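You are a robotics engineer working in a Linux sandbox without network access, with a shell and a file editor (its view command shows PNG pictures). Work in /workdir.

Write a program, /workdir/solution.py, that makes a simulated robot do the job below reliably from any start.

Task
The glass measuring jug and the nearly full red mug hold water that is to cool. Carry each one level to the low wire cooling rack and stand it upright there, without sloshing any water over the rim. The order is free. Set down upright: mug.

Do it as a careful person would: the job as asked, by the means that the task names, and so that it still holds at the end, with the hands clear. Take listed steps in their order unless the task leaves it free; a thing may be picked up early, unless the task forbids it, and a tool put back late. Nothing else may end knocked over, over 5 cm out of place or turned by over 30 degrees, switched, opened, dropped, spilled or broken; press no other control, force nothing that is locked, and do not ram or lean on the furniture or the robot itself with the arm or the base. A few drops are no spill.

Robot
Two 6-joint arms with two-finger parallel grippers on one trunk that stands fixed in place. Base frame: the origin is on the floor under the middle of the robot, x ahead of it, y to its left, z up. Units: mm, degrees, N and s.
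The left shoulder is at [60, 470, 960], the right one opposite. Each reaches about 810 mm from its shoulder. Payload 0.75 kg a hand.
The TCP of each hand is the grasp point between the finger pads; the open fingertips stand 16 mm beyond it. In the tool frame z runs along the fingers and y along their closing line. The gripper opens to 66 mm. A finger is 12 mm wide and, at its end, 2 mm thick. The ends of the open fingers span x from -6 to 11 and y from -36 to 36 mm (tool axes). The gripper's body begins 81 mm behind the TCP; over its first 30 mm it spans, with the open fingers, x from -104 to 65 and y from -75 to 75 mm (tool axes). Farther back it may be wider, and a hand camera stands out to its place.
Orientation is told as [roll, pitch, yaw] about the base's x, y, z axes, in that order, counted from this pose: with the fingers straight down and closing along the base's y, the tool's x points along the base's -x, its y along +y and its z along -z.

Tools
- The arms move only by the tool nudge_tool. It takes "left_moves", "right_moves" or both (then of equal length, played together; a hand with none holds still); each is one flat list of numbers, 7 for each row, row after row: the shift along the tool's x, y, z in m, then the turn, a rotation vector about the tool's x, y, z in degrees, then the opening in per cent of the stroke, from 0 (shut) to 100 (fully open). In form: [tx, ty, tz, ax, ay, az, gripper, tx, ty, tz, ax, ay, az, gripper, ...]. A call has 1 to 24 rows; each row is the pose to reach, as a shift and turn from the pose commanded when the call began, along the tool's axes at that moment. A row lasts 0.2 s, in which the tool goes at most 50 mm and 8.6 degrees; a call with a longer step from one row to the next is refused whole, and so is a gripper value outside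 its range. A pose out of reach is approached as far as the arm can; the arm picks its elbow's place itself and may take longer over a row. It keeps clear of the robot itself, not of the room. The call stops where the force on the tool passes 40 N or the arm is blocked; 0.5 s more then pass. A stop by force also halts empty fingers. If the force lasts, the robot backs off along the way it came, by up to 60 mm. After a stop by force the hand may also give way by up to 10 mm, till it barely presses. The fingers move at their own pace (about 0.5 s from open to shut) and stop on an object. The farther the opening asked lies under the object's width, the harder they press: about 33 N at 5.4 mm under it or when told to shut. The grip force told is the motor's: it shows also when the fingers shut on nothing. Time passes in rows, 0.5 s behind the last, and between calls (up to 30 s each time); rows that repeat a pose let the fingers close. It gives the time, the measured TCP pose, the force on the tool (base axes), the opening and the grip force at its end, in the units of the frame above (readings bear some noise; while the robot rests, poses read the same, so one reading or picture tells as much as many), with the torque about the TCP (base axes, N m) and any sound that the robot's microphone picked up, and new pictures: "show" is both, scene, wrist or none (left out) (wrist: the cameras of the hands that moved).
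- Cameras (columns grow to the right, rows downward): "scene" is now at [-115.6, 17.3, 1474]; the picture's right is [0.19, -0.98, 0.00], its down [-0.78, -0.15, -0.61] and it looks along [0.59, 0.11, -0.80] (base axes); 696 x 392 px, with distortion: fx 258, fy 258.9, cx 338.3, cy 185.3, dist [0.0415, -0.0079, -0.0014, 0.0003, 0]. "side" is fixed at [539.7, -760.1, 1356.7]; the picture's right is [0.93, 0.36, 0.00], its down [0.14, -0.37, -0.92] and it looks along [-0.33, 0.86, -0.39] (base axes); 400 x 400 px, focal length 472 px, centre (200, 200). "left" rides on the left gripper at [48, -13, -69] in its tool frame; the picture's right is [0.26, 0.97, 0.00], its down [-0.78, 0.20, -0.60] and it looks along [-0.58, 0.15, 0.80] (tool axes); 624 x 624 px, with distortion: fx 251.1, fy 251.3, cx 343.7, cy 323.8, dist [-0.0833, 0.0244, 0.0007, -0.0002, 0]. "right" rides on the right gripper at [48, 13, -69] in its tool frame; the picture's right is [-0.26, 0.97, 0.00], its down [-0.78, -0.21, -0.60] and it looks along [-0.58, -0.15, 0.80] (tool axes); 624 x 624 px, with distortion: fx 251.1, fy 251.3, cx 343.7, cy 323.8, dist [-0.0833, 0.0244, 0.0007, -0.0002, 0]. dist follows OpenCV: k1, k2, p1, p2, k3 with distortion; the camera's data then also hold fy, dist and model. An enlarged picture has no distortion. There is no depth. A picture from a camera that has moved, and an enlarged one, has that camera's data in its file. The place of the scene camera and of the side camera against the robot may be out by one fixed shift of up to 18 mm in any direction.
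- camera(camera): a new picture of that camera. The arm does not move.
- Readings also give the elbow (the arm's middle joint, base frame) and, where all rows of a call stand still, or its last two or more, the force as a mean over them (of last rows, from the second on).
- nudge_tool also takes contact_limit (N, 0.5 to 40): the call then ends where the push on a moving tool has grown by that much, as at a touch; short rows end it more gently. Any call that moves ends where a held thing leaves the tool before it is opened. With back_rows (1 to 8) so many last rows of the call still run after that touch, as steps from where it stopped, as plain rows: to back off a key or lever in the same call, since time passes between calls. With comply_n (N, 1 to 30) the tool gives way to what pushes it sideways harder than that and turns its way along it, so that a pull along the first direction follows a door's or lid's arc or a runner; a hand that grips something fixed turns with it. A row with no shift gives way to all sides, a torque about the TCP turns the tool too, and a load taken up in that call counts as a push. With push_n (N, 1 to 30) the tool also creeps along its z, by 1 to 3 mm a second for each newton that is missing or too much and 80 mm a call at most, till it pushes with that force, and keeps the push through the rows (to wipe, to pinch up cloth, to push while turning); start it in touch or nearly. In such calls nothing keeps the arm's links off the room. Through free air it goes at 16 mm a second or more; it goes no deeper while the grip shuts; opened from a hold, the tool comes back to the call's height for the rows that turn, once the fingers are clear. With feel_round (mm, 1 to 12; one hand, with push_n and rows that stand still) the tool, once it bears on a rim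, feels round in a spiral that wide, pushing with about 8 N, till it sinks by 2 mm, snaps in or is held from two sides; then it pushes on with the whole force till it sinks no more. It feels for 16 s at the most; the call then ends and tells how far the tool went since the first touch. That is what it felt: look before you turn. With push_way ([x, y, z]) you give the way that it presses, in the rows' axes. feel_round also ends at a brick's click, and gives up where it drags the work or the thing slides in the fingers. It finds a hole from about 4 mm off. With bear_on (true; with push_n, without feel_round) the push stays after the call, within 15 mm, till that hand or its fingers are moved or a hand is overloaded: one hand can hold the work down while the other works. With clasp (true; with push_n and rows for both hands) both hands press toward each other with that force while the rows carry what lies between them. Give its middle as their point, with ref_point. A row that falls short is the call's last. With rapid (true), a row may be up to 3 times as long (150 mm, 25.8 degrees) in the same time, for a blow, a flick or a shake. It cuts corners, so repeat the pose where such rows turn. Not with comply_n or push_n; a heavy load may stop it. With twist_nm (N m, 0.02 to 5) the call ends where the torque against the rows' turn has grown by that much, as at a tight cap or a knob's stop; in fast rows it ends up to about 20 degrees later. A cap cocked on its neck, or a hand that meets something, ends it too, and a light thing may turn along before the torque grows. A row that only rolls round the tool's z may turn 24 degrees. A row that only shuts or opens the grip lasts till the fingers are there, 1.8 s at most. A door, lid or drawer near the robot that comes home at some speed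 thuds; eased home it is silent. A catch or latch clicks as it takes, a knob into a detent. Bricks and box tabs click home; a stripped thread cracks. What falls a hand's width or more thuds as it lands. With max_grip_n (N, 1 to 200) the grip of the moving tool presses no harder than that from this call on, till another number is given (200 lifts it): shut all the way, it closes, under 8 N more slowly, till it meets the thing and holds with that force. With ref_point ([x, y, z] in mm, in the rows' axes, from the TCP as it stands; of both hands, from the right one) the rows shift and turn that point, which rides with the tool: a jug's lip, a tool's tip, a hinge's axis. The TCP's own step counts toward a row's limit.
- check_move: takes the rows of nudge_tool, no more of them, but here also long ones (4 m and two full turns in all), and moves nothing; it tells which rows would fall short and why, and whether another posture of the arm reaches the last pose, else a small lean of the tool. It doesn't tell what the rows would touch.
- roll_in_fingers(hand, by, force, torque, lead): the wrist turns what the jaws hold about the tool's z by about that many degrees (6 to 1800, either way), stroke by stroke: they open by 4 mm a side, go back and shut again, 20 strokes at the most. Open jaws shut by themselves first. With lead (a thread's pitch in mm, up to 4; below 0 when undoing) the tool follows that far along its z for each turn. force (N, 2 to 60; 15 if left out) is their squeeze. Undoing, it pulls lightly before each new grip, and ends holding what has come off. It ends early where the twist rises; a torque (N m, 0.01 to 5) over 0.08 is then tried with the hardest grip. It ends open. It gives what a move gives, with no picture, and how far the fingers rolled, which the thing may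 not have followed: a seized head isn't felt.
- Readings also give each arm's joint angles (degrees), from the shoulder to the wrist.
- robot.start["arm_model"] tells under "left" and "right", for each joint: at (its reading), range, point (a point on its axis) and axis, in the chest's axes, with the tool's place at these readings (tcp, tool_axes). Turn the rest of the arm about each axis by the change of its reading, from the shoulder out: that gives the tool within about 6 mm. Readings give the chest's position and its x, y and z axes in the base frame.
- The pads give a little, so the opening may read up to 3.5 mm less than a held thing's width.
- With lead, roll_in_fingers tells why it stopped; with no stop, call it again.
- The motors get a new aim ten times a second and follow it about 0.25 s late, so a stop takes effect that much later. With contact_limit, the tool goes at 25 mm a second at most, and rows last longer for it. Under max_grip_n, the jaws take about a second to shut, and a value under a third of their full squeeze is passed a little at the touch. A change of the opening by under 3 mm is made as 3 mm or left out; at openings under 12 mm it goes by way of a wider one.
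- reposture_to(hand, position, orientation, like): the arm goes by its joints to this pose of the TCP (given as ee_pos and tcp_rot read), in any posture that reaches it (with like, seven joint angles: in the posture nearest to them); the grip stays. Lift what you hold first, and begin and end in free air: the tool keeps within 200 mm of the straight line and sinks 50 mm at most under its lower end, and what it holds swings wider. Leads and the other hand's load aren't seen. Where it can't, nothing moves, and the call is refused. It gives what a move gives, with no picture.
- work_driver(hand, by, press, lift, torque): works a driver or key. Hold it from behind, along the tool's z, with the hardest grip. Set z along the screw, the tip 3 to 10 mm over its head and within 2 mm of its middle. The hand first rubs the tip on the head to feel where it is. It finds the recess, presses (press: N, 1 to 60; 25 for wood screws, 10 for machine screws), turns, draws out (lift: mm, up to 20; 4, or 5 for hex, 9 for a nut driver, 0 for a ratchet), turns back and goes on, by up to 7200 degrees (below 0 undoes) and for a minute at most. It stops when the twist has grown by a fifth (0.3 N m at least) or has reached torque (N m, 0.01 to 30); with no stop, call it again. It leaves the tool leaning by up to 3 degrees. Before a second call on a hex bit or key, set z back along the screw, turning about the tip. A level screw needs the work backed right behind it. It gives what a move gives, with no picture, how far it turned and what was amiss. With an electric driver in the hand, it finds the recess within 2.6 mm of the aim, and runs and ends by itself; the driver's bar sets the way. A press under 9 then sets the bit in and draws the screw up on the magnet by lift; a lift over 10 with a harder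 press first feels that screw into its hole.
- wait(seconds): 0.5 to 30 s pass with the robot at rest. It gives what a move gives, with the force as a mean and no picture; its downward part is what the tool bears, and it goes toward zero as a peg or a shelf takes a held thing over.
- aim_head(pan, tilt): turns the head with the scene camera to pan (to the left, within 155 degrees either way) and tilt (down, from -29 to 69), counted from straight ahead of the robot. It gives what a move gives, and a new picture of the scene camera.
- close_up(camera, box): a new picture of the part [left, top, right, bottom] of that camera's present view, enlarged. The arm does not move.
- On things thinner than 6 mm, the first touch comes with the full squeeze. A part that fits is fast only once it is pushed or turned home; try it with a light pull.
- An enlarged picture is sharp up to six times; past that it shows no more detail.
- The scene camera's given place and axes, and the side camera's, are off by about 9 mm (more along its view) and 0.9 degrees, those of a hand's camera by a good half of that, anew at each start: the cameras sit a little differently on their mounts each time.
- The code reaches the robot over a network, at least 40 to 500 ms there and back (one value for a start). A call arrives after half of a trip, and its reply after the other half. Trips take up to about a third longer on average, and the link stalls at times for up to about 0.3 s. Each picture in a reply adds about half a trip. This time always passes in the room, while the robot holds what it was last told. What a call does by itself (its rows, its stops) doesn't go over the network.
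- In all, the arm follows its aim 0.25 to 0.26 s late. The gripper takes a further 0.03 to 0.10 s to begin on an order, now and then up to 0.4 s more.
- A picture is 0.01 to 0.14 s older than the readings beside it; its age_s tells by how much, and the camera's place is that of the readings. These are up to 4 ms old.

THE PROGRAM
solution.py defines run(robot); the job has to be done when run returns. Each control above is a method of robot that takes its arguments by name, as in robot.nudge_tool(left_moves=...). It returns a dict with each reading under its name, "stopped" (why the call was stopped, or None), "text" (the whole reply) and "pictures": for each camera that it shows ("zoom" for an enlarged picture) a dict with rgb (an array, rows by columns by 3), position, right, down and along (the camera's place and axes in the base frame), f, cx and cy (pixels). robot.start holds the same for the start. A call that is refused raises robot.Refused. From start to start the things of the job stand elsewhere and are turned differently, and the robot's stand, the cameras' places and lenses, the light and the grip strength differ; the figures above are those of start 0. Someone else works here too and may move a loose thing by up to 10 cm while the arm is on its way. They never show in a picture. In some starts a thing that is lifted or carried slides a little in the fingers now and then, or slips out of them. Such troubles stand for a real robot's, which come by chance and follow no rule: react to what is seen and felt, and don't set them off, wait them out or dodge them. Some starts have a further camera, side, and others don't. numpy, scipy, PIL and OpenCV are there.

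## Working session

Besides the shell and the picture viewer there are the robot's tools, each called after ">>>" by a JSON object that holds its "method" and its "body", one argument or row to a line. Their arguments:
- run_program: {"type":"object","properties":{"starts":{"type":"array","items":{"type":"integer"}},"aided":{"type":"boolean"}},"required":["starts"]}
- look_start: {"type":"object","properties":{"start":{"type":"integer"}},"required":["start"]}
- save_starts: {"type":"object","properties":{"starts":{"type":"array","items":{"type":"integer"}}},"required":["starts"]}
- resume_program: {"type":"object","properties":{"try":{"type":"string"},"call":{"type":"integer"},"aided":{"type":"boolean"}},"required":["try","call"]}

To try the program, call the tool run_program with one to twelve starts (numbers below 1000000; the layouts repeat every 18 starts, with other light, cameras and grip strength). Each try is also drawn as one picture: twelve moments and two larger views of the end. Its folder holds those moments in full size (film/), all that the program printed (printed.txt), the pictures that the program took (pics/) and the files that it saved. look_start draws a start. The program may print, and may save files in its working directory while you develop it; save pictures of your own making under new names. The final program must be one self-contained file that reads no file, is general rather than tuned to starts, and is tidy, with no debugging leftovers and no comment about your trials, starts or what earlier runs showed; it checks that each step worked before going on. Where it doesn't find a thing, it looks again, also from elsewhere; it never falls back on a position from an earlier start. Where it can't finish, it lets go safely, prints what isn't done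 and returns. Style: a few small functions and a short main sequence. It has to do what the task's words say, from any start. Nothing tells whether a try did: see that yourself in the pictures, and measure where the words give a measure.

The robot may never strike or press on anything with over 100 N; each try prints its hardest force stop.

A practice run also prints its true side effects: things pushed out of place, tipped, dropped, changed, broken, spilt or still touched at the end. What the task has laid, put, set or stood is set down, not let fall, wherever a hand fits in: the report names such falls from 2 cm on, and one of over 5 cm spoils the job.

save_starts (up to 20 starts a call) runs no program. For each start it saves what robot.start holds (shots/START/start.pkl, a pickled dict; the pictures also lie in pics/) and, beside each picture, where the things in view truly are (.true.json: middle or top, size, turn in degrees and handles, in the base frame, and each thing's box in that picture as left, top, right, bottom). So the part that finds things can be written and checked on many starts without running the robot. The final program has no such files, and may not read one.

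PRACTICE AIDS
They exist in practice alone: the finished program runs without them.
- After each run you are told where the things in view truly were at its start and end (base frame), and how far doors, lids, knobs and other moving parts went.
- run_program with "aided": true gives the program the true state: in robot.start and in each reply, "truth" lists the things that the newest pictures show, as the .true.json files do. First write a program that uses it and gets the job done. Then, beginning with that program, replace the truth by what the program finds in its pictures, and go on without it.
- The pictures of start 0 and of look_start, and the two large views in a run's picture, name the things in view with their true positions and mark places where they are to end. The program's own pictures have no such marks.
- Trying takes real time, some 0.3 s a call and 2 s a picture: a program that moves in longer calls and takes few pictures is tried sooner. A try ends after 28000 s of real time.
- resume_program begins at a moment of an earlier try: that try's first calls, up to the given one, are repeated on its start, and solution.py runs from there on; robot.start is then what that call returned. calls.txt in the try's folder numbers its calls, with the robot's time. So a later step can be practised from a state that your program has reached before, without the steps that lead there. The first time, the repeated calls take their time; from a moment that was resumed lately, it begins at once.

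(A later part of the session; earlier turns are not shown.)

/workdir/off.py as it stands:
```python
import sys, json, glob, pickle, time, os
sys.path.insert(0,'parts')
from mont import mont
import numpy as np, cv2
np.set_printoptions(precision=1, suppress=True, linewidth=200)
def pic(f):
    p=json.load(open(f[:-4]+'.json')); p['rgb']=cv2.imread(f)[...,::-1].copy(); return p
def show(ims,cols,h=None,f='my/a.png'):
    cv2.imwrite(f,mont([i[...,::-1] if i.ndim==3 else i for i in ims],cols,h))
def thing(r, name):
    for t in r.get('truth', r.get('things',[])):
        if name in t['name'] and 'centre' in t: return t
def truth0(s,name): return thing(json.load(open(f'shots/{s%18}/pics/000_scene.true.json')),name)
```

View /workdir/my/a.png

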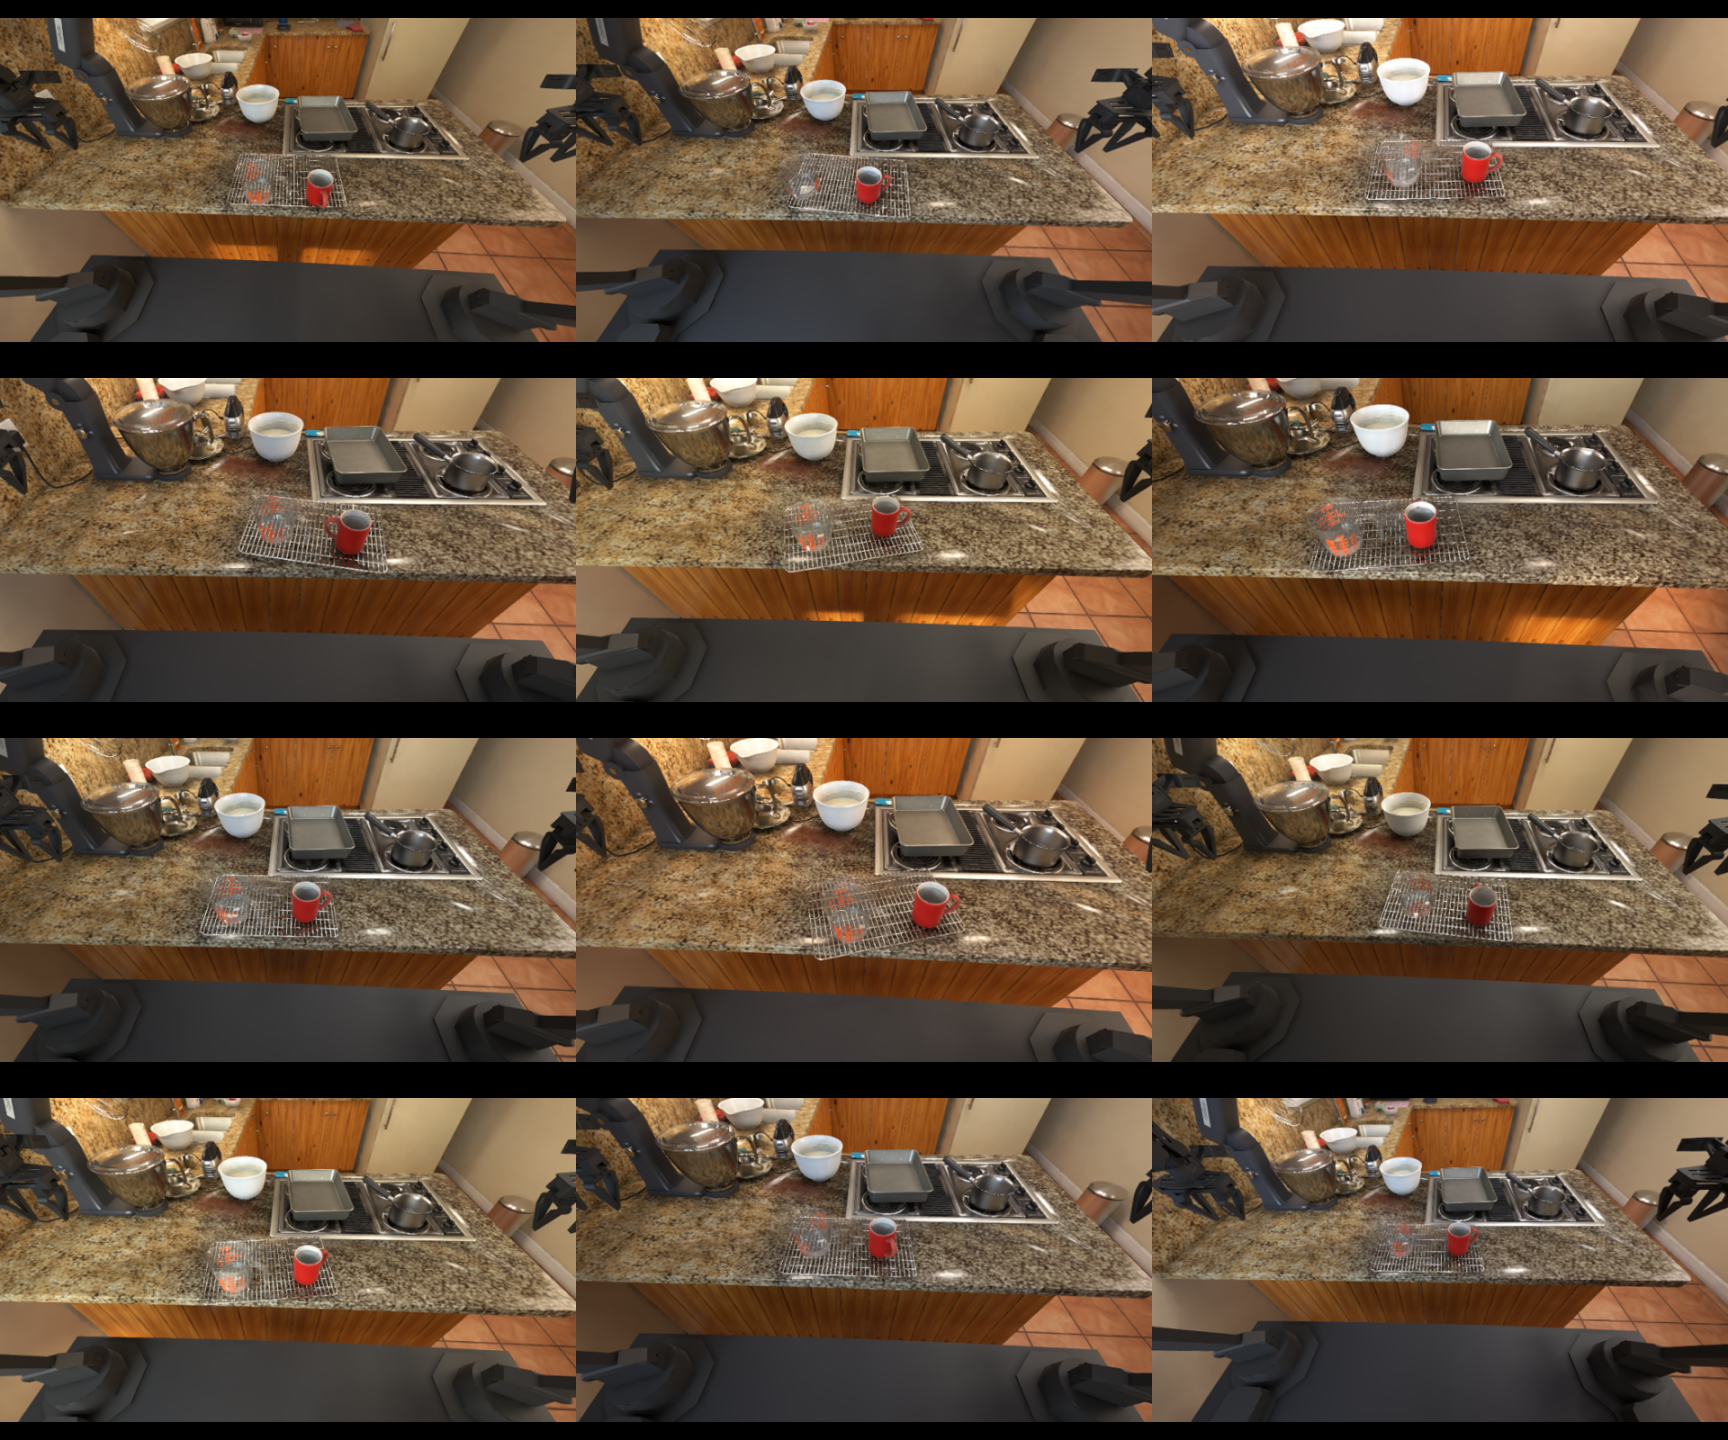

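>>> {"method": "run_program", "body": {
  "starts": [412,413,414,415,416,417,3571,48260,137911,402386,655003,970128]
}}

```text
start 412: the program ran to its end; ended at 220 s after 126 calls; force stops 0; side effects: none; picture: runs/072_start412/film.png
truly, at the start (base frame, mm): glass measuring jug middle [350.0, 535.0, 965.0], turned -78.0 degrees; cooling rack top [400.0, 140.0, 928.0], turned 73.0 degrees; mug middle [308.0, -159.0, 957.0], turned 175.0 degrees; cooling rack middle [400.0, 140.0, 919.0], turned 73.0 degrees; near left burner knob middle [621.0, -569.0, 926.0], turned to 0.0 degrees (shut 0.0, open 200.0); milk pan middle [710.0, -365.0, 973.0], turned 45.0 degrees
truly, at the end (base frame, mm): glass measuring jug middle [357.0, 257.0, 983.0], turned -97.0 degrees; cooling rack top [400.0, 140.0, 928.0], turned 73.0 degrees; mug middle [279.0, 36.0, 975.0], turned -163.0 degrees; near left burner knob middle [621.0, -569.0, 926.0], turned to 0.0 degrees (shut 0.0, open 200.0); clear bowl cover middle [710.0, 641.0, 1142.0], turned -90.0 degrees; stand mixer whisk middle [710.0, 647.0, 1314.0], turned to 0.0 degrees (shut 0.0, open 360.0); steel mixer bowl middle [718.0, 616.0, 1029.0], turned -71.0 degrees
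truly, parts that move: near left burner knob turns from 0 (shut) to 200 (open) degrees: 0 at the start, 0 to 0 on the way, 0 at the end; stand mixer whisk turns from 0 (shut) to 360 (open) degrees: 0 at the start, 0 to 0 on the way, 0 at the end
transfer: the jug slid 15 mm in the fingers

start 413: the program ran to its end; ended at 188 s after 126 calls; force stops 0; side effects: none; picture: runs/072_start413/film.png
truly, at the start (base frame, mm): glass measuring jug middle [550.0, 345.0, 965.0], turned -111.0 degrees; cooling rack top [468.0, -15.0, 928.0], turned -92.0 degrees; mug middle [455.0, -329.0, 957.0], turned 27.0 degrees; cooling rack middle [468.0, -15.0, 919.0], turned -92.0 degrees
truly, at the end (base frame, mm): glass measuring jug middle [417.0, 105.0, 983.0], turned -106.0 degrees; cooling rack top [468.0, -15.0, 928.0], turned -92.0 degrees; mug middle [412.0, -106.0, 975.0], turned 75.0 degrees
truly, parts that move: stand mixer whisk turns from 0 (shut) to 360 (open) degrees: 0 at the start, 0 to 0 on the way, 0 at the end; stand mixer speed dial turns from 0 (shut) to 180 (open) degrees: 0 at the start, 0 to 0 on the way, 0 at the end; stand mixer head turns from 0 (shut) to 58 (open) degrees: 58 at the start, 58 to 58 on the way, 58 at the end
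transfer: the jug slid 16 mm in the fingers

start 414: the program ran to its end; ended at 146 s after 104 calls; force stops 0; side effects: none; picture: runs/072_start414/film.png
truly, at the start (base frame, mm): glass measuring jug middle [439.0, 465.0, 965.0], turned 78.0 degrees; cooling rack top [429.0, 82.0, 928.0], turned -94.0 degrees; mug middle [408.0, -295.0, 957.0], turned 147.0 degrees; cooling rack middle [429.0, 82.0, 919.0], turned -94.0 degrees
truly, at the end (base frame, mm): glass measuring jug middle [379.0, 195.0, 983.0], turned 69.0 degrees; cooling rack top [429.0, 82.0, 928.0], turned -94.0 degrees; mug middle [344.0, 6.0, 975.0], turned -174.0 degrees
truly, parts that move: near left burner knob turns from 0 (shut) to 200 (open) degrees: 0 at the start, 0 to 0 on the way, 0 at the end; stand mixer whisk turns from 0 (shut) to 360 (open) degrees: 0 at the start, 0 to 0 on the way, 0 at the end; stand mixer speed dial turns from 0 (shut) to 180 (open) degrees: 0 at the start, 0 to 0 on the way, 0 at the end; near right burner knob turns from 0 (shut) to 200 (open) degrees: 0 at the start, 0 to 0 on the way, 0 at the end

start 415: the program ran to its end; ended at 176 s after 126 calls; force stops 0; side effects: none; picture: runs/072_start415/film.png
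truly, at the start (base frame, mm): glass measuring jug middle [365.0, 503.0, 965.0], turned 108.0 degrees; cooling rack top [374.0, 133.0, 928.0], turned -85.0 degrees; mug middle [440.0, -171.0, 957.0], turned -123.0 degrees; cooling rack middle [374.0, 133.0, 919.0], turned -85.0 degrees; near left burner knob middle [621.0, -569.0, 926.0], turned to 0.0 degrees (shut 0.0, open 200.0); milk pan middle [710.0, -365.0, 973.0], turned 45.0 degrees
truly, at the end (base frame, mm): glass measuring jug middle [326.0, 235.0, 983.0], turned 89.0 degrees; cooling rack top [374.0, 133.0, 928.0], turned -85.0 degrees; mug middle [344.0, 35.0, 975.0], turned -104.0 degrees; near left burner knob middle [621.0, -569.0, 926.0], turned to 0.0 degrees (shut 0.0, open 200.0); clear bowl cover middle [710.0, 641.0, 1142.0], turned -90.0 degrees; stand mixer whisk middle [710.0, 647.0, 1314.0], turned to 0.0 degrees (shut 0.0, open 360.0); steel mixer bowl middle [718.0, 616.0, 1029.0], turned -71.0 degrees
truly, parts that move: near left burner knob turns from 0 (shut) to 200 (open) degrees: 0 at the start, 0 to 0 on the way, 0 at the end; stand mixer whisk turns from 0 (shut) to 360 (open) degrees: 0 at the start, 0 to 0 on the way, 0 at the end; stand mixer speed dial turns from 0 (shut) to 180 (open) degrees: 0 at the start, 0 to 0 on the way, 0 at the end
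transfer: the jug slid 17 mm in the fingers

start 416: the program ran to its end; ended at 165 s after 98 calls; force stops 0; side effects: none; picture: runs/072_start416/film.png
truly, at the start (base frame, mm): glass measuring jug middle [372.0, 383.0, 965.0], turned -104.0 degrees; cooling rack top [436.0, -29.0, 928.0], turned 103.0 degrees; mug middle [524.0, -373.0, 957.0], turned 170.0 degrees; cooling rack middle [436.0, -29.0, 919.0], turned 103.0 degrees
truly, at the end (base frame, mm): glass measuring jug middle [355.0, 70.0, 983.0], turned -114.0 degrees; cooling rack top [436.0, -29.0, 928.0], turned 103.0 degrees; mug middle [382.0, -140.0, 975.0], turned 175.0 degrees
truly, parts that move: stand mixer whisk turns from 0 (shut) to 360 (open) degrees: 0 at the start, 0 to 0 on the way, 0 at the end; near left burner knob turns from 0 (shut) to 200 (open) degrees: 0 at the start, 0 to 0 on the way, 0 at the end; near right burner knob turns from 0 (shut) to 200 (open) degrees: 0 at the start, 0 to 0 on the way, 0 at the end; far right burner knob turns from 0 (shut) to 200 (open) degrees: 0 at the start, 0 to 0 on the way, 0 at the end

start 417: the program ran to its end; ended at 147 s after 102 calls; force stops 0; side effects: none; picture: runs/072_start417/film.png
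truly, at the start (base frame, mm): glass measuring jug middle [392.0, 449.0, 965.0], turned 135.0 degrees; cooling rack top [403.0, 30.0, 928.0], turned -87.0 degrees; mug middle [467.0, -266.0, 957.0], turned -5.0 degrees; cooling rack middle [403.0, 30.0, 919.0], turned -87.0 degrees
truly, at the end (base frame, mm): glass measuring jug middle [341.0, 140.0, 983.0], turned 80.0 degrees; cooling rack top [403.0, 30.0, 928.0], turned -87.0 degrees; mug middle [370.0, -49.0, 975.0], turned -6.0 degrees; clear bowl cover middle [710.0, 591.0, 1142.0], turned -90.0 degrees; near left burner knob middle [621.0, -619.0, 926.0], turned to 0.0 degrees (shut 0.0, open 200.0); stand mixer whisk middle [710.0, 597.0, 1314.0], turned to 0.0 degrees (shut 0.0, open 360.0); steel mixer bowl middle [719.0, 566.0, 1029.0], turned -71.0 degrees; milk pan middle [710.0, -415.0, 973.0], turned 45.0 degrees
truly, parts that move: stand mixer whisk turns from 0 (shut) to 360 (open) degrees: 0 at the start, 0 to 0 on the way, 0 at the end; near left burner knob turns from 0 (shut) to 200 (open) degrees: 0 at the start, 0 to 0 on the way, 0 at the end; stand mixer speed dial turns from 0 (shut) to 180 (open) degrees: 0 at the start, 0 to 0 on the way, 0 at the end; near right burner knob turns from 0 (shut) to 200 (open) degrees: 0 at the start, 0 to 0 on the way, 0 at the end

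start 3571: the program ran to its end; ended at 126 s after 93 calls; force stops 0; side effects: none; picture: runs/072_start3571/film.png
truly, at the start (base frame, mm): glass measuring jug middle [458.0, 317.0, 965.0], turned 63.0 degrees; cooling rack top [453.0, -72.0, 928.0], turned -99.0 degrees; mug middle [523.0, -404.0, 957.0], turned 74.0 degrees; cooling rack middle [453.0, -72.0, 919.0], turned -99.0 degrees
truly, at the end (base frame, mm): glass measuring jug middle [417.0, 29.0, 983.0], turned 65.0 degrees; cooling rack top [453.0, -72.0, 928.0], turned -99.0 degrees; mug middle [395.0, -141.0, 975.0], turned 73.0 degrees; stand mixer speed dial middle [705.0, 662.0, 1080.0], turned to 0.0 degrees (shut 0.0, open 180.0); stand mixer plug middle [640.0, 828.0, 1090.0], turned 0.0 degrees
truly, parts that move: stand mixer speed dial turns from 0 (shut) to 180 (open) degrees: 0 at the start, 0 to 0 on the way, 0 at the end; stand mixer whisk turns from 0 (shut) to 360 (open) degrees: 0 at the start, 0 to 0 on the way, 0 at the end; stand mixer head turns from 0 (shut) to 58 (open) degrees: 58 at the start, 58 to 58 on the way, 58 at the end; near left burner knob turns from 0 (shut) to 200 (open) degrees: 0 at the start, 0 to 0 on the way, 0 at the end; near right burner knob turns from 0 (shut) to 200 (open) degrees: 0 at the start, 0 to 0 on the way, 0 at the end

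start 48260: the program ran to its end; ended at 165 s after 98 calls; force stops 0; side effects: none; picture: runs/072_start48260/film.png
truly, at the start (base frame, mm): glass measuring jug middle [372.0, 383.0, 965.0], turned -104.0 degrees; cooling rack top [436.0, -29.0, 928.0], turned 103.0 degrees; mug middle [524.0, -373.0, 957.0], turned 170.0 degrees; cooling rack middle [436.0, -29.0, 919.0], turned 103.0 degrees
truly, at the end (base frame, mm): glass measuring jug middle [354.0, 64.0, 983.0], turned -110.0 degrees; cooling rack top [436.0, -29.0, 928.0], turned 103.0 degrees; mug middle [381.0, -159.0, 975.0], turned 175.0 degrees
truly, parts that move: stand mixer whisk turns from 0 (shut) to 360 (open) degrees: 0 at the start, 0 to 0 on the way, 0 at the end; near left burner knob turns from 0 (shut) to 200 (open) degrees: 0 at the start, 0 to 0 on the way, 0 at the end; near right burner knob turns from 0 (shut) to 200 (open) degrees: 0 at the start, 0 to 0 on the way, 0 at the end; far right burner knob turns from 0 (shut) to 200 (open) degrees: 0 at the start, 0 to 0 on the way, 0 at the end

start 137911: the program ran to its end; ended at 243 s after 124 calls; force stops 0; side effects: spilled 16 ml or g; something was spilt; picture: runs/072_start137911/film.png
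truly, at the start (base frame, mm): glass measuring jug middle [425.0, 399.0, 965.0], turned 107.0 degrees; cooling rack top [383.0, 66.0, 928.0], turned 96.0 degrees; mug middle [310.0, -273.0, 957.0], turned -56.0 degrees; cooling rack middle [383.0, 66.0, 919.0], turned 96.0 degrees
truly, at the end (base frame, mm): glass measuring jug middle [321.0, 147.0, 983.0], turned 76.0 degrees; cooling rack top [383.0, 66.0, 928.0], turned 96.0 degrees; mug middle [362.0, -65.0, 975.0], turned -65.0 degrees; clear bowl cover middle [710.0, 591.0, 1142.0], turned -90.0 degrees; near left burner knob middle [621.0, -619.0, 926.0], turned to 0.0 degrees (shut 0.0, open 200.0); stand mixer whisk middle [710.0, 597.0, 1314.0], turned to 0.0 degrees (shut 0.0, open 360.0); steel mixer bowl middle [719.0, 566.0, 1029.0], turned -71.0 degrees; milk pan middle [710.0, -415.0, 973.0], turned 45.0 degrees
truly, parts that move: stand mixer whisk turns from 0 (shut) to 360 (open) degrees: 0 at the start, 0 to 0 on the way, 0 at the end; near left burner knob turns from 0 (shut) to 200 (open) degrees: 0 at the start, 0 to 0 on the way, 0 at the end; stand mixer speed dial turns from 0 (shut) to 180 (open) degrees: 0 at the start, 0 to 0 on the way, 0 at the end
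transfer: stopped in row 5 (right hand): the held thing left the tool; the commanded pose is now the measured one

start 402386: the program ran to its end; ended at 144 s after 102 calls; force stops 0; side effects: none; picture: runs/072_start402386/film.png
truly, at the start (base frame, mm): glass measuring jug middle [437.0, 417.0, 965.0], turned 34.0 degrees; cooling rack top [450.0, 50.0, 928.0], turned -90.0 degrees; mug middle [388.0, -315.0, 957.0], turned -174.0 degrees; cooling rack middle [450.0, 50.0, 919.0], turned -90.0 degrees
truly, at the end (base frame, mm): glass measuring jug middle [385.0, 171.0, 983.0], turned 32.0 degrees; cooling rack top [450.0, 50.0, 928.0], turned -90.0 degrees; mug middle [396.0, -41.0, 975.0], turned -159.0 degrees
truly, parts that move: stand mixer whisk turns from 0 (shut) to 360 (open) degrees: 0 at the start, 0 to 0 on the way, 0 at the end; stand mixer speed dial turns from 0 (shut) to 180 (open) degrees: 0 at the start, 0 to 0 on the way, 0 at the end; near left burner knob turns from 0 (shut) to 200 (open) degrees: 0 at the start, 0 to 0 on the way, 0 at the end

start 655003: the program ran to its end; ended at 136 s after 93 calls; force stops 0; side effects: none; picture: runs/072_start655003/film.png
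truly, at the start (base frame, mm): glass measuring jug middle [365.0, 503.0, 965.0], turned 108.0 degrees; cooling rack top [374.0, 133.0, 928.0], turned -85.0 degrees; mug middle [440.0, -171.0, 957.0], turned -123.0 degrees; cooling rack middle [374.0, 133.0, 919.0], turned -85.0 degrees; near left burner knob middle [621.0, -569.0, 926.0], turned to 0.0 degrees (shut 0.0, open 200.0); milk pan middle [710.0, -365.0, 973.0], turned 45.0 degrees
truly, at the end (base frame, mm): glass measuring jug middle [288.0, 224.0, 983.0], turned 79.0 degrees; cooling rack top [374.0, 133.0, 928.0], turned -85.0 degrees; mug middle [306.0, 25.0, 975.0], turned -101.0 degrees; near left burner knob middle [621.0, -569.0, 926.0], turned to 0.0 degrees (shut 0.0, open 200.0); clear bowl cover middle [710.0, 641.0, 1142.0], turned -90.0 degrees; stand mixer whisk middle [710.0, 647.0, 1314.0], turned to 0.0 degrees (shut 0.0, open 360.0); steel mixer bowl middle [718.0, 616.0, 1029.0], turned -71.0 degrees
truly, parts that move: near left burner knob turns from 0 (shut) to 200 (open) degrees: 0 at the start, 0 to 0 on the way, 0 at the end; stand mixer whisk turns from 0 (shut) to 360 (open) degrees: 0 at the start, 0 to 0 on the way, 0 at the end; stand mixer speed dial turns from 0 (shut) to 180 (open) degrees: 0 at the start, 0 to 0 on the way, 0 at the end

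start 970128: the program ran to its end; ended at 142 s after 100 calls; force stops 0; side effects: none; picture: runs/072_start970128/film.png
truly, at the start (base frame, mm): glass measuring jug middle [439.0, 465.0, 965.0], turned 78.0 degrees; cooling rack top [429.0, 82.0, 928.0], turned -94.0 degrees; mug middle [408.0, -295.0, 957.0], turned 147.0 degrees; cooling rack middle [429.0, 82.0, 919.0], turned -94.0 degrees
truly, at the end (base frame, mm): glass measuring jug middle [386.0, 174.0, 983.0], turned 69.0 degrees; cooling rack top [429.0, 82.0, 928.0], turned -94.0 degrees; mug middle [357.0, -17.0, 975.0], turned 176.0 degrees; near left burner knob middle [671.0, -569.0, 926.0], turned to 0.0 degrees (shut 0.0, open 200.0)
truly, parts that move: near left burner knob turns from 0 (shut) to 200 (open) degrees: 0 at the start, 0 to 0 on the way, 0 at the end; stand mixer whisk turns from 0 (shut) to 360 (open) degrees: 0 at the start, 0 to 0 on the way, 0 at the end; stand mixer speed dial turns from 0 (shut) to 180 (open) degrees: 0 at the start, 0 to 0 on the way, 0 at the end; near right burner knob turns from 0 (shut) to 200 (open) degrees: 0 at the start, 0 to 0 on the way, 0 at the end
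```

```bash
cd /workdir && ls runs/072_start137911/pics | grep -v json | tr '\n' ' '; sed -n 58,80p runs/072_start137911/calls.txt; cat t_felt.py; cat t_gap.py
```

```text
000_left.png 000_right.png 000_scene.png 000_side.png 005_scene.png 006_zoom.png 007_zoom.png 008_zoom.png 009_scene.png 010_left.png 013_left.png 015_left.png 018_left.png 019_left.png 022_left.png 024_left.png 028_left.png 032_zoom.png 033_left.png 036_zoom.png 037_left.png 039_zoom.png 053_left.png 057_scene.png 058_zoom.png 059_zoom.png 060_zoom.png 061_scene.png 062_right.png 066_right.png 072_right.png 074_right.png 075_right.png 078_right.png 080_right.png 085_right.png 088_zoom.png 089_right.png 091_zoom.png 093_right.png 096_right.png 100_scene.png 101_zoom.png 102_zoom.png 103_zoom.png 104_scene.png 105_right.png 109_right.png 114_right.png 116_right.png 117_right.png 120_right.png 122_right.png 125_right.png 127_zoom.png 129_right.png 131_zoom.png 141_right.png 145_scene.png 146_zoom.png 147_zoom.png 148_zoom.png 58 119.9 s camera
59 122.0 s nudge_tool
60 122.4 s camera
61 124.6 s camera
62 128.7 s nudge_tool
63 129.1 s camera
64 131.1 s nudge_tool
65 131.5 s camera
66 133.6 s nudge_tool
67 134.9 s nudge_tool
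68 138.4 s nudge_tool
69 138.8 s camera
70 140.8 s nudge_tool
71 142.2 s nudge_tool
72 142.6 s close_up
73 143.6 s camera
74 145.6 s nudge_tool
75 145.9 s close_up
76 146.9 s camera
77 149.5 s nudge_tool
78 151.2 s nudge_tool
79 151.7 s camera
80 155.6 s nudge_tool
from off import *
for d in sys.argv[1:]:
    L=pickle.load(open(d+'/log.pkl','rb')); cur=None; out=[]
    for n,st,kw,r in L:
        if n=='nudge_tool': sd='left' if 'left_moves' in kw else 'right'
        else:
            if cur and 'check_hold' in st and sd+'_grasp_force' in r: cur['s'].append('(F%.0f)'%r[sd+'_grasp_force'])
            continue
        name='jug' if sd=='left' else 'mug'; t=thing(r,name)
        if 'pinch' in st and 'fingers' in st and t:
            cur=dict(name=name,z0=r[sd+'_ee_pos'][2]-t['centre'][2],s=['g%.1f F%.0f'%(r[sd+'_finger_gap'],r[sd+'_grasp_force'])],m=0); out.append(cur)
        elif cur and 'carry' in st and t:
            s=r[sd+'_ee_pos'][2]-t['centre'][2]-cur['z0']; cur['m']=max(cur['m'],s)
            cur['s'].append('| %dr s%.0f t%d g%.1f F%.0f%s'%(len(kw[sd+'_moves'])//7,s,t['tilt'],r[sd+'_finger_gap'],r[sd+'_grasp_force'],' OUT' if r['stopped'] else ''))
    for c in out:
        if c['m']>4.5: print(d[5:],c['name'],*c['s'])
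from off import *
from core import *
import re
def vec(s): return np.array([float(x) for x in re.findall(r'-?\d+\.?\d*',s)])
OFF={'jug':17,'mug':-19}; E={'jug':[],'mug':[]}
for d in sys.argv[1:]:
    L=pickle.load(open(d+'/log.pkl','rb'))
    tr=None
    for n,st,kw,r in L:
        tr=tr or thing(r,'rack')
    R=Spot(np.r_[tr['centre'][:2],910],tr['yaw'])
    lines=open(d+'/notes.txt').read().split('\n'); head={}; done=set()
    for i,l in enumerate(lines):
        if 'find_rack Spot' in l:
            x=vec(l.replace('float64','')); rack=Spot(x[:3],x[3])
        if 'match_vessel' in l:
            head[l.split()[1]]=vec(l)[:3]
        if 'pinch>fingers' in l:
            name='jug' if l.split()[2]=='l' else 'mug'
            if name in done: continue
            done.add(name)
            t=vec(l.split('gap')[1])[1:]
            hand=vec(lines[i+1])[:3]
            T=outside_rack(R,t[:3]+OFF[name]*way(t[3]))
            E[name].append((outside_rack(rack,hand)-T,outside_rack(rack,head[name])-T,T))
for k in E:
    e=np.array(E[k]); print(k); print(np.int32(np.rint(e.T))); print(e.mean(0),e.std(0))
```

View /workdir/runs/072_start137911/film.png

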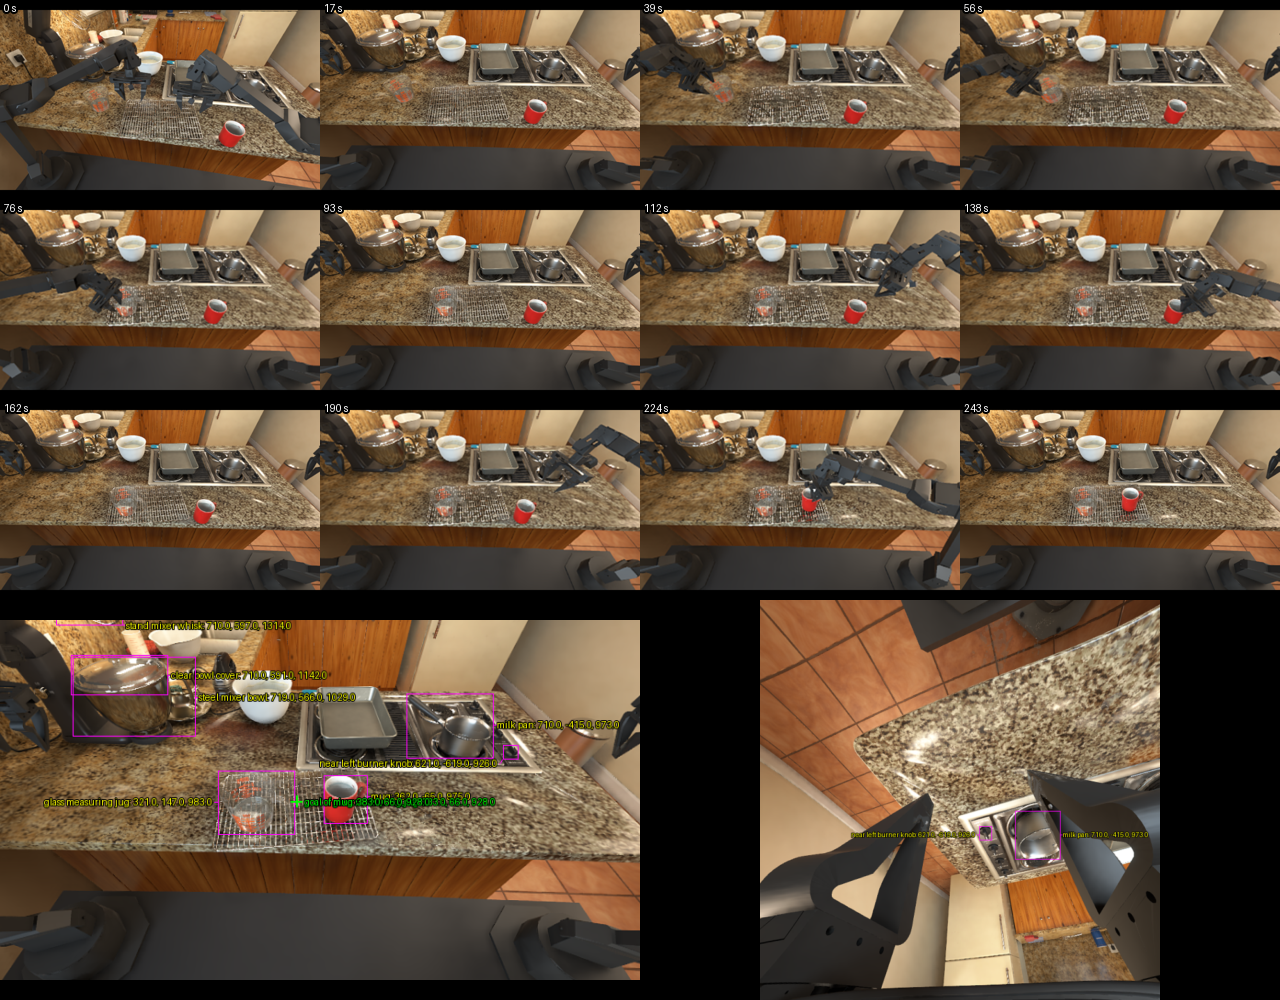

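```bash
cd /workdir && cmp solution.py final_v3.py && echo same && wc -l solution.py && printf '%s\n' "412 357 257 -97 400 140 73 279 36 -163" "413 417 105 -106 468 -15 -92 412 -106 75" "414 379 195 69 429 82 -94 344 6 -174" "415 326 235 89 374 133 -85 344 35 -104" "416 355 70 -114 436 -29 103 382 -140 175" "417 341 140 80 403 30 -87 370 -49 -6" "3571 417 29 65 453 -72 -99 395 -141 73" "48260 354 64 -110 436 -29 103 381 -159 175" "137911 321 147 76 383 66 96 362 -65 -65" "402386 385 171 32 450 50 -90 396 -41 -159" "655003 288 224 79 374 133 -85 306 25 -101" "970128 386 174 69 429 82 -94 357 -17 176" | python3 margin.py; cat margin.py; ls
```

```text
same
662 solution.py
412 foot edge inside rack edge: jug 11 mug 21 apart 204 [79 71] [-124   69]
413 foot edge inside rack edge: jug 23 mug 34 apart 210 [-98 -59] [111 -57]
414 foot edge inside rack edge: jug 25 mug 30 apart 207 [-128  -51] [ 78 -60]
415 foot edge inside rack edge: jug 27 mug 59 apart 203 [-125  -36] [ 77 -32]
416 foot edge inside rack edge: jug 14 mug 31 apart 201 [98 68] [-101   59]
417 foot edge inside rack edge: jug 20 mug 35 apart 207 [-132  -51] [ 74 -55]
3571 foot edge inside rack edge: jug 37 mug 42 apart 209 [-113  -45] [ 96 -49]
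48260 foot edge inside rack edge: jug 13 mug 26 apart 213 [92 69] [-120   64]
137911 foot edge inside rack edge: jug 37 mug 50 apart 216 [105  46] [-110   40]
402386 foot edge inside rack edge: jug 21 mug 55 apart 216 [-131  -48] [ 84 -36]
655003 foot edge inside rack edge: jug 11 mug 19 apart 201 [-117  -72] [ 83 -71]
970128 foot edge inside rack edge: jug 40 mug 45 apart 212 [-107  -43] [103 -45]
import sys,numpy as np
sys.path.insert(0,'parts')
from core import *
def margin(s,jug,rack,mug):
    R=Spot(np.r_[rack[:2],910.],rack[2]); j=np.r_[jug[:2],0]+20*way(jug[2]); m=np.r_[mug[:2],0]-19*way(mug[2])
    print(s,'foot edge inside rack edge: jug %.0f mug %.0f'%(-outside_rack(R,j)-47,-outside_rack(R,m)-39),'apart %.0f'%np.linalg.norm(j-m),np.int32((j-R.foot)@turn(R.yaw))[:2],np.int32((m-R.foot)@turn(R.yaw))[:2])
for line in sys.stdin:
    v=np.float64(line.split()); margin(int(v[0]),v[1:4],v[4:7],v[7:10])
ana.py
ed.py
final_v1.py
final_v2.py
final_v3.py
fing.py
fr.py
hop.py
lag.py
lg.py
lib0.py
lib1.py
lifts.py
m204.png
margin.py
mont.py
my
off.py
parts
pics
probe.py
ring.py
runs
seat.py
short.py
shots
solution.py
start0
stop116.png
summ.py
t10.py
t11.py
t2.py
t3.py
t4.py
t5.py
t6.py
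t7.py
t8.py
t9.py
t_cal.py
t_cross.py
t_end.py
t_felt.py
t_flat.py
t_gap.py
t_slide.py
t_sunk.py
t_survey.py
unw.py
unw2.py
v314.py
v_w.py
weak.py
```

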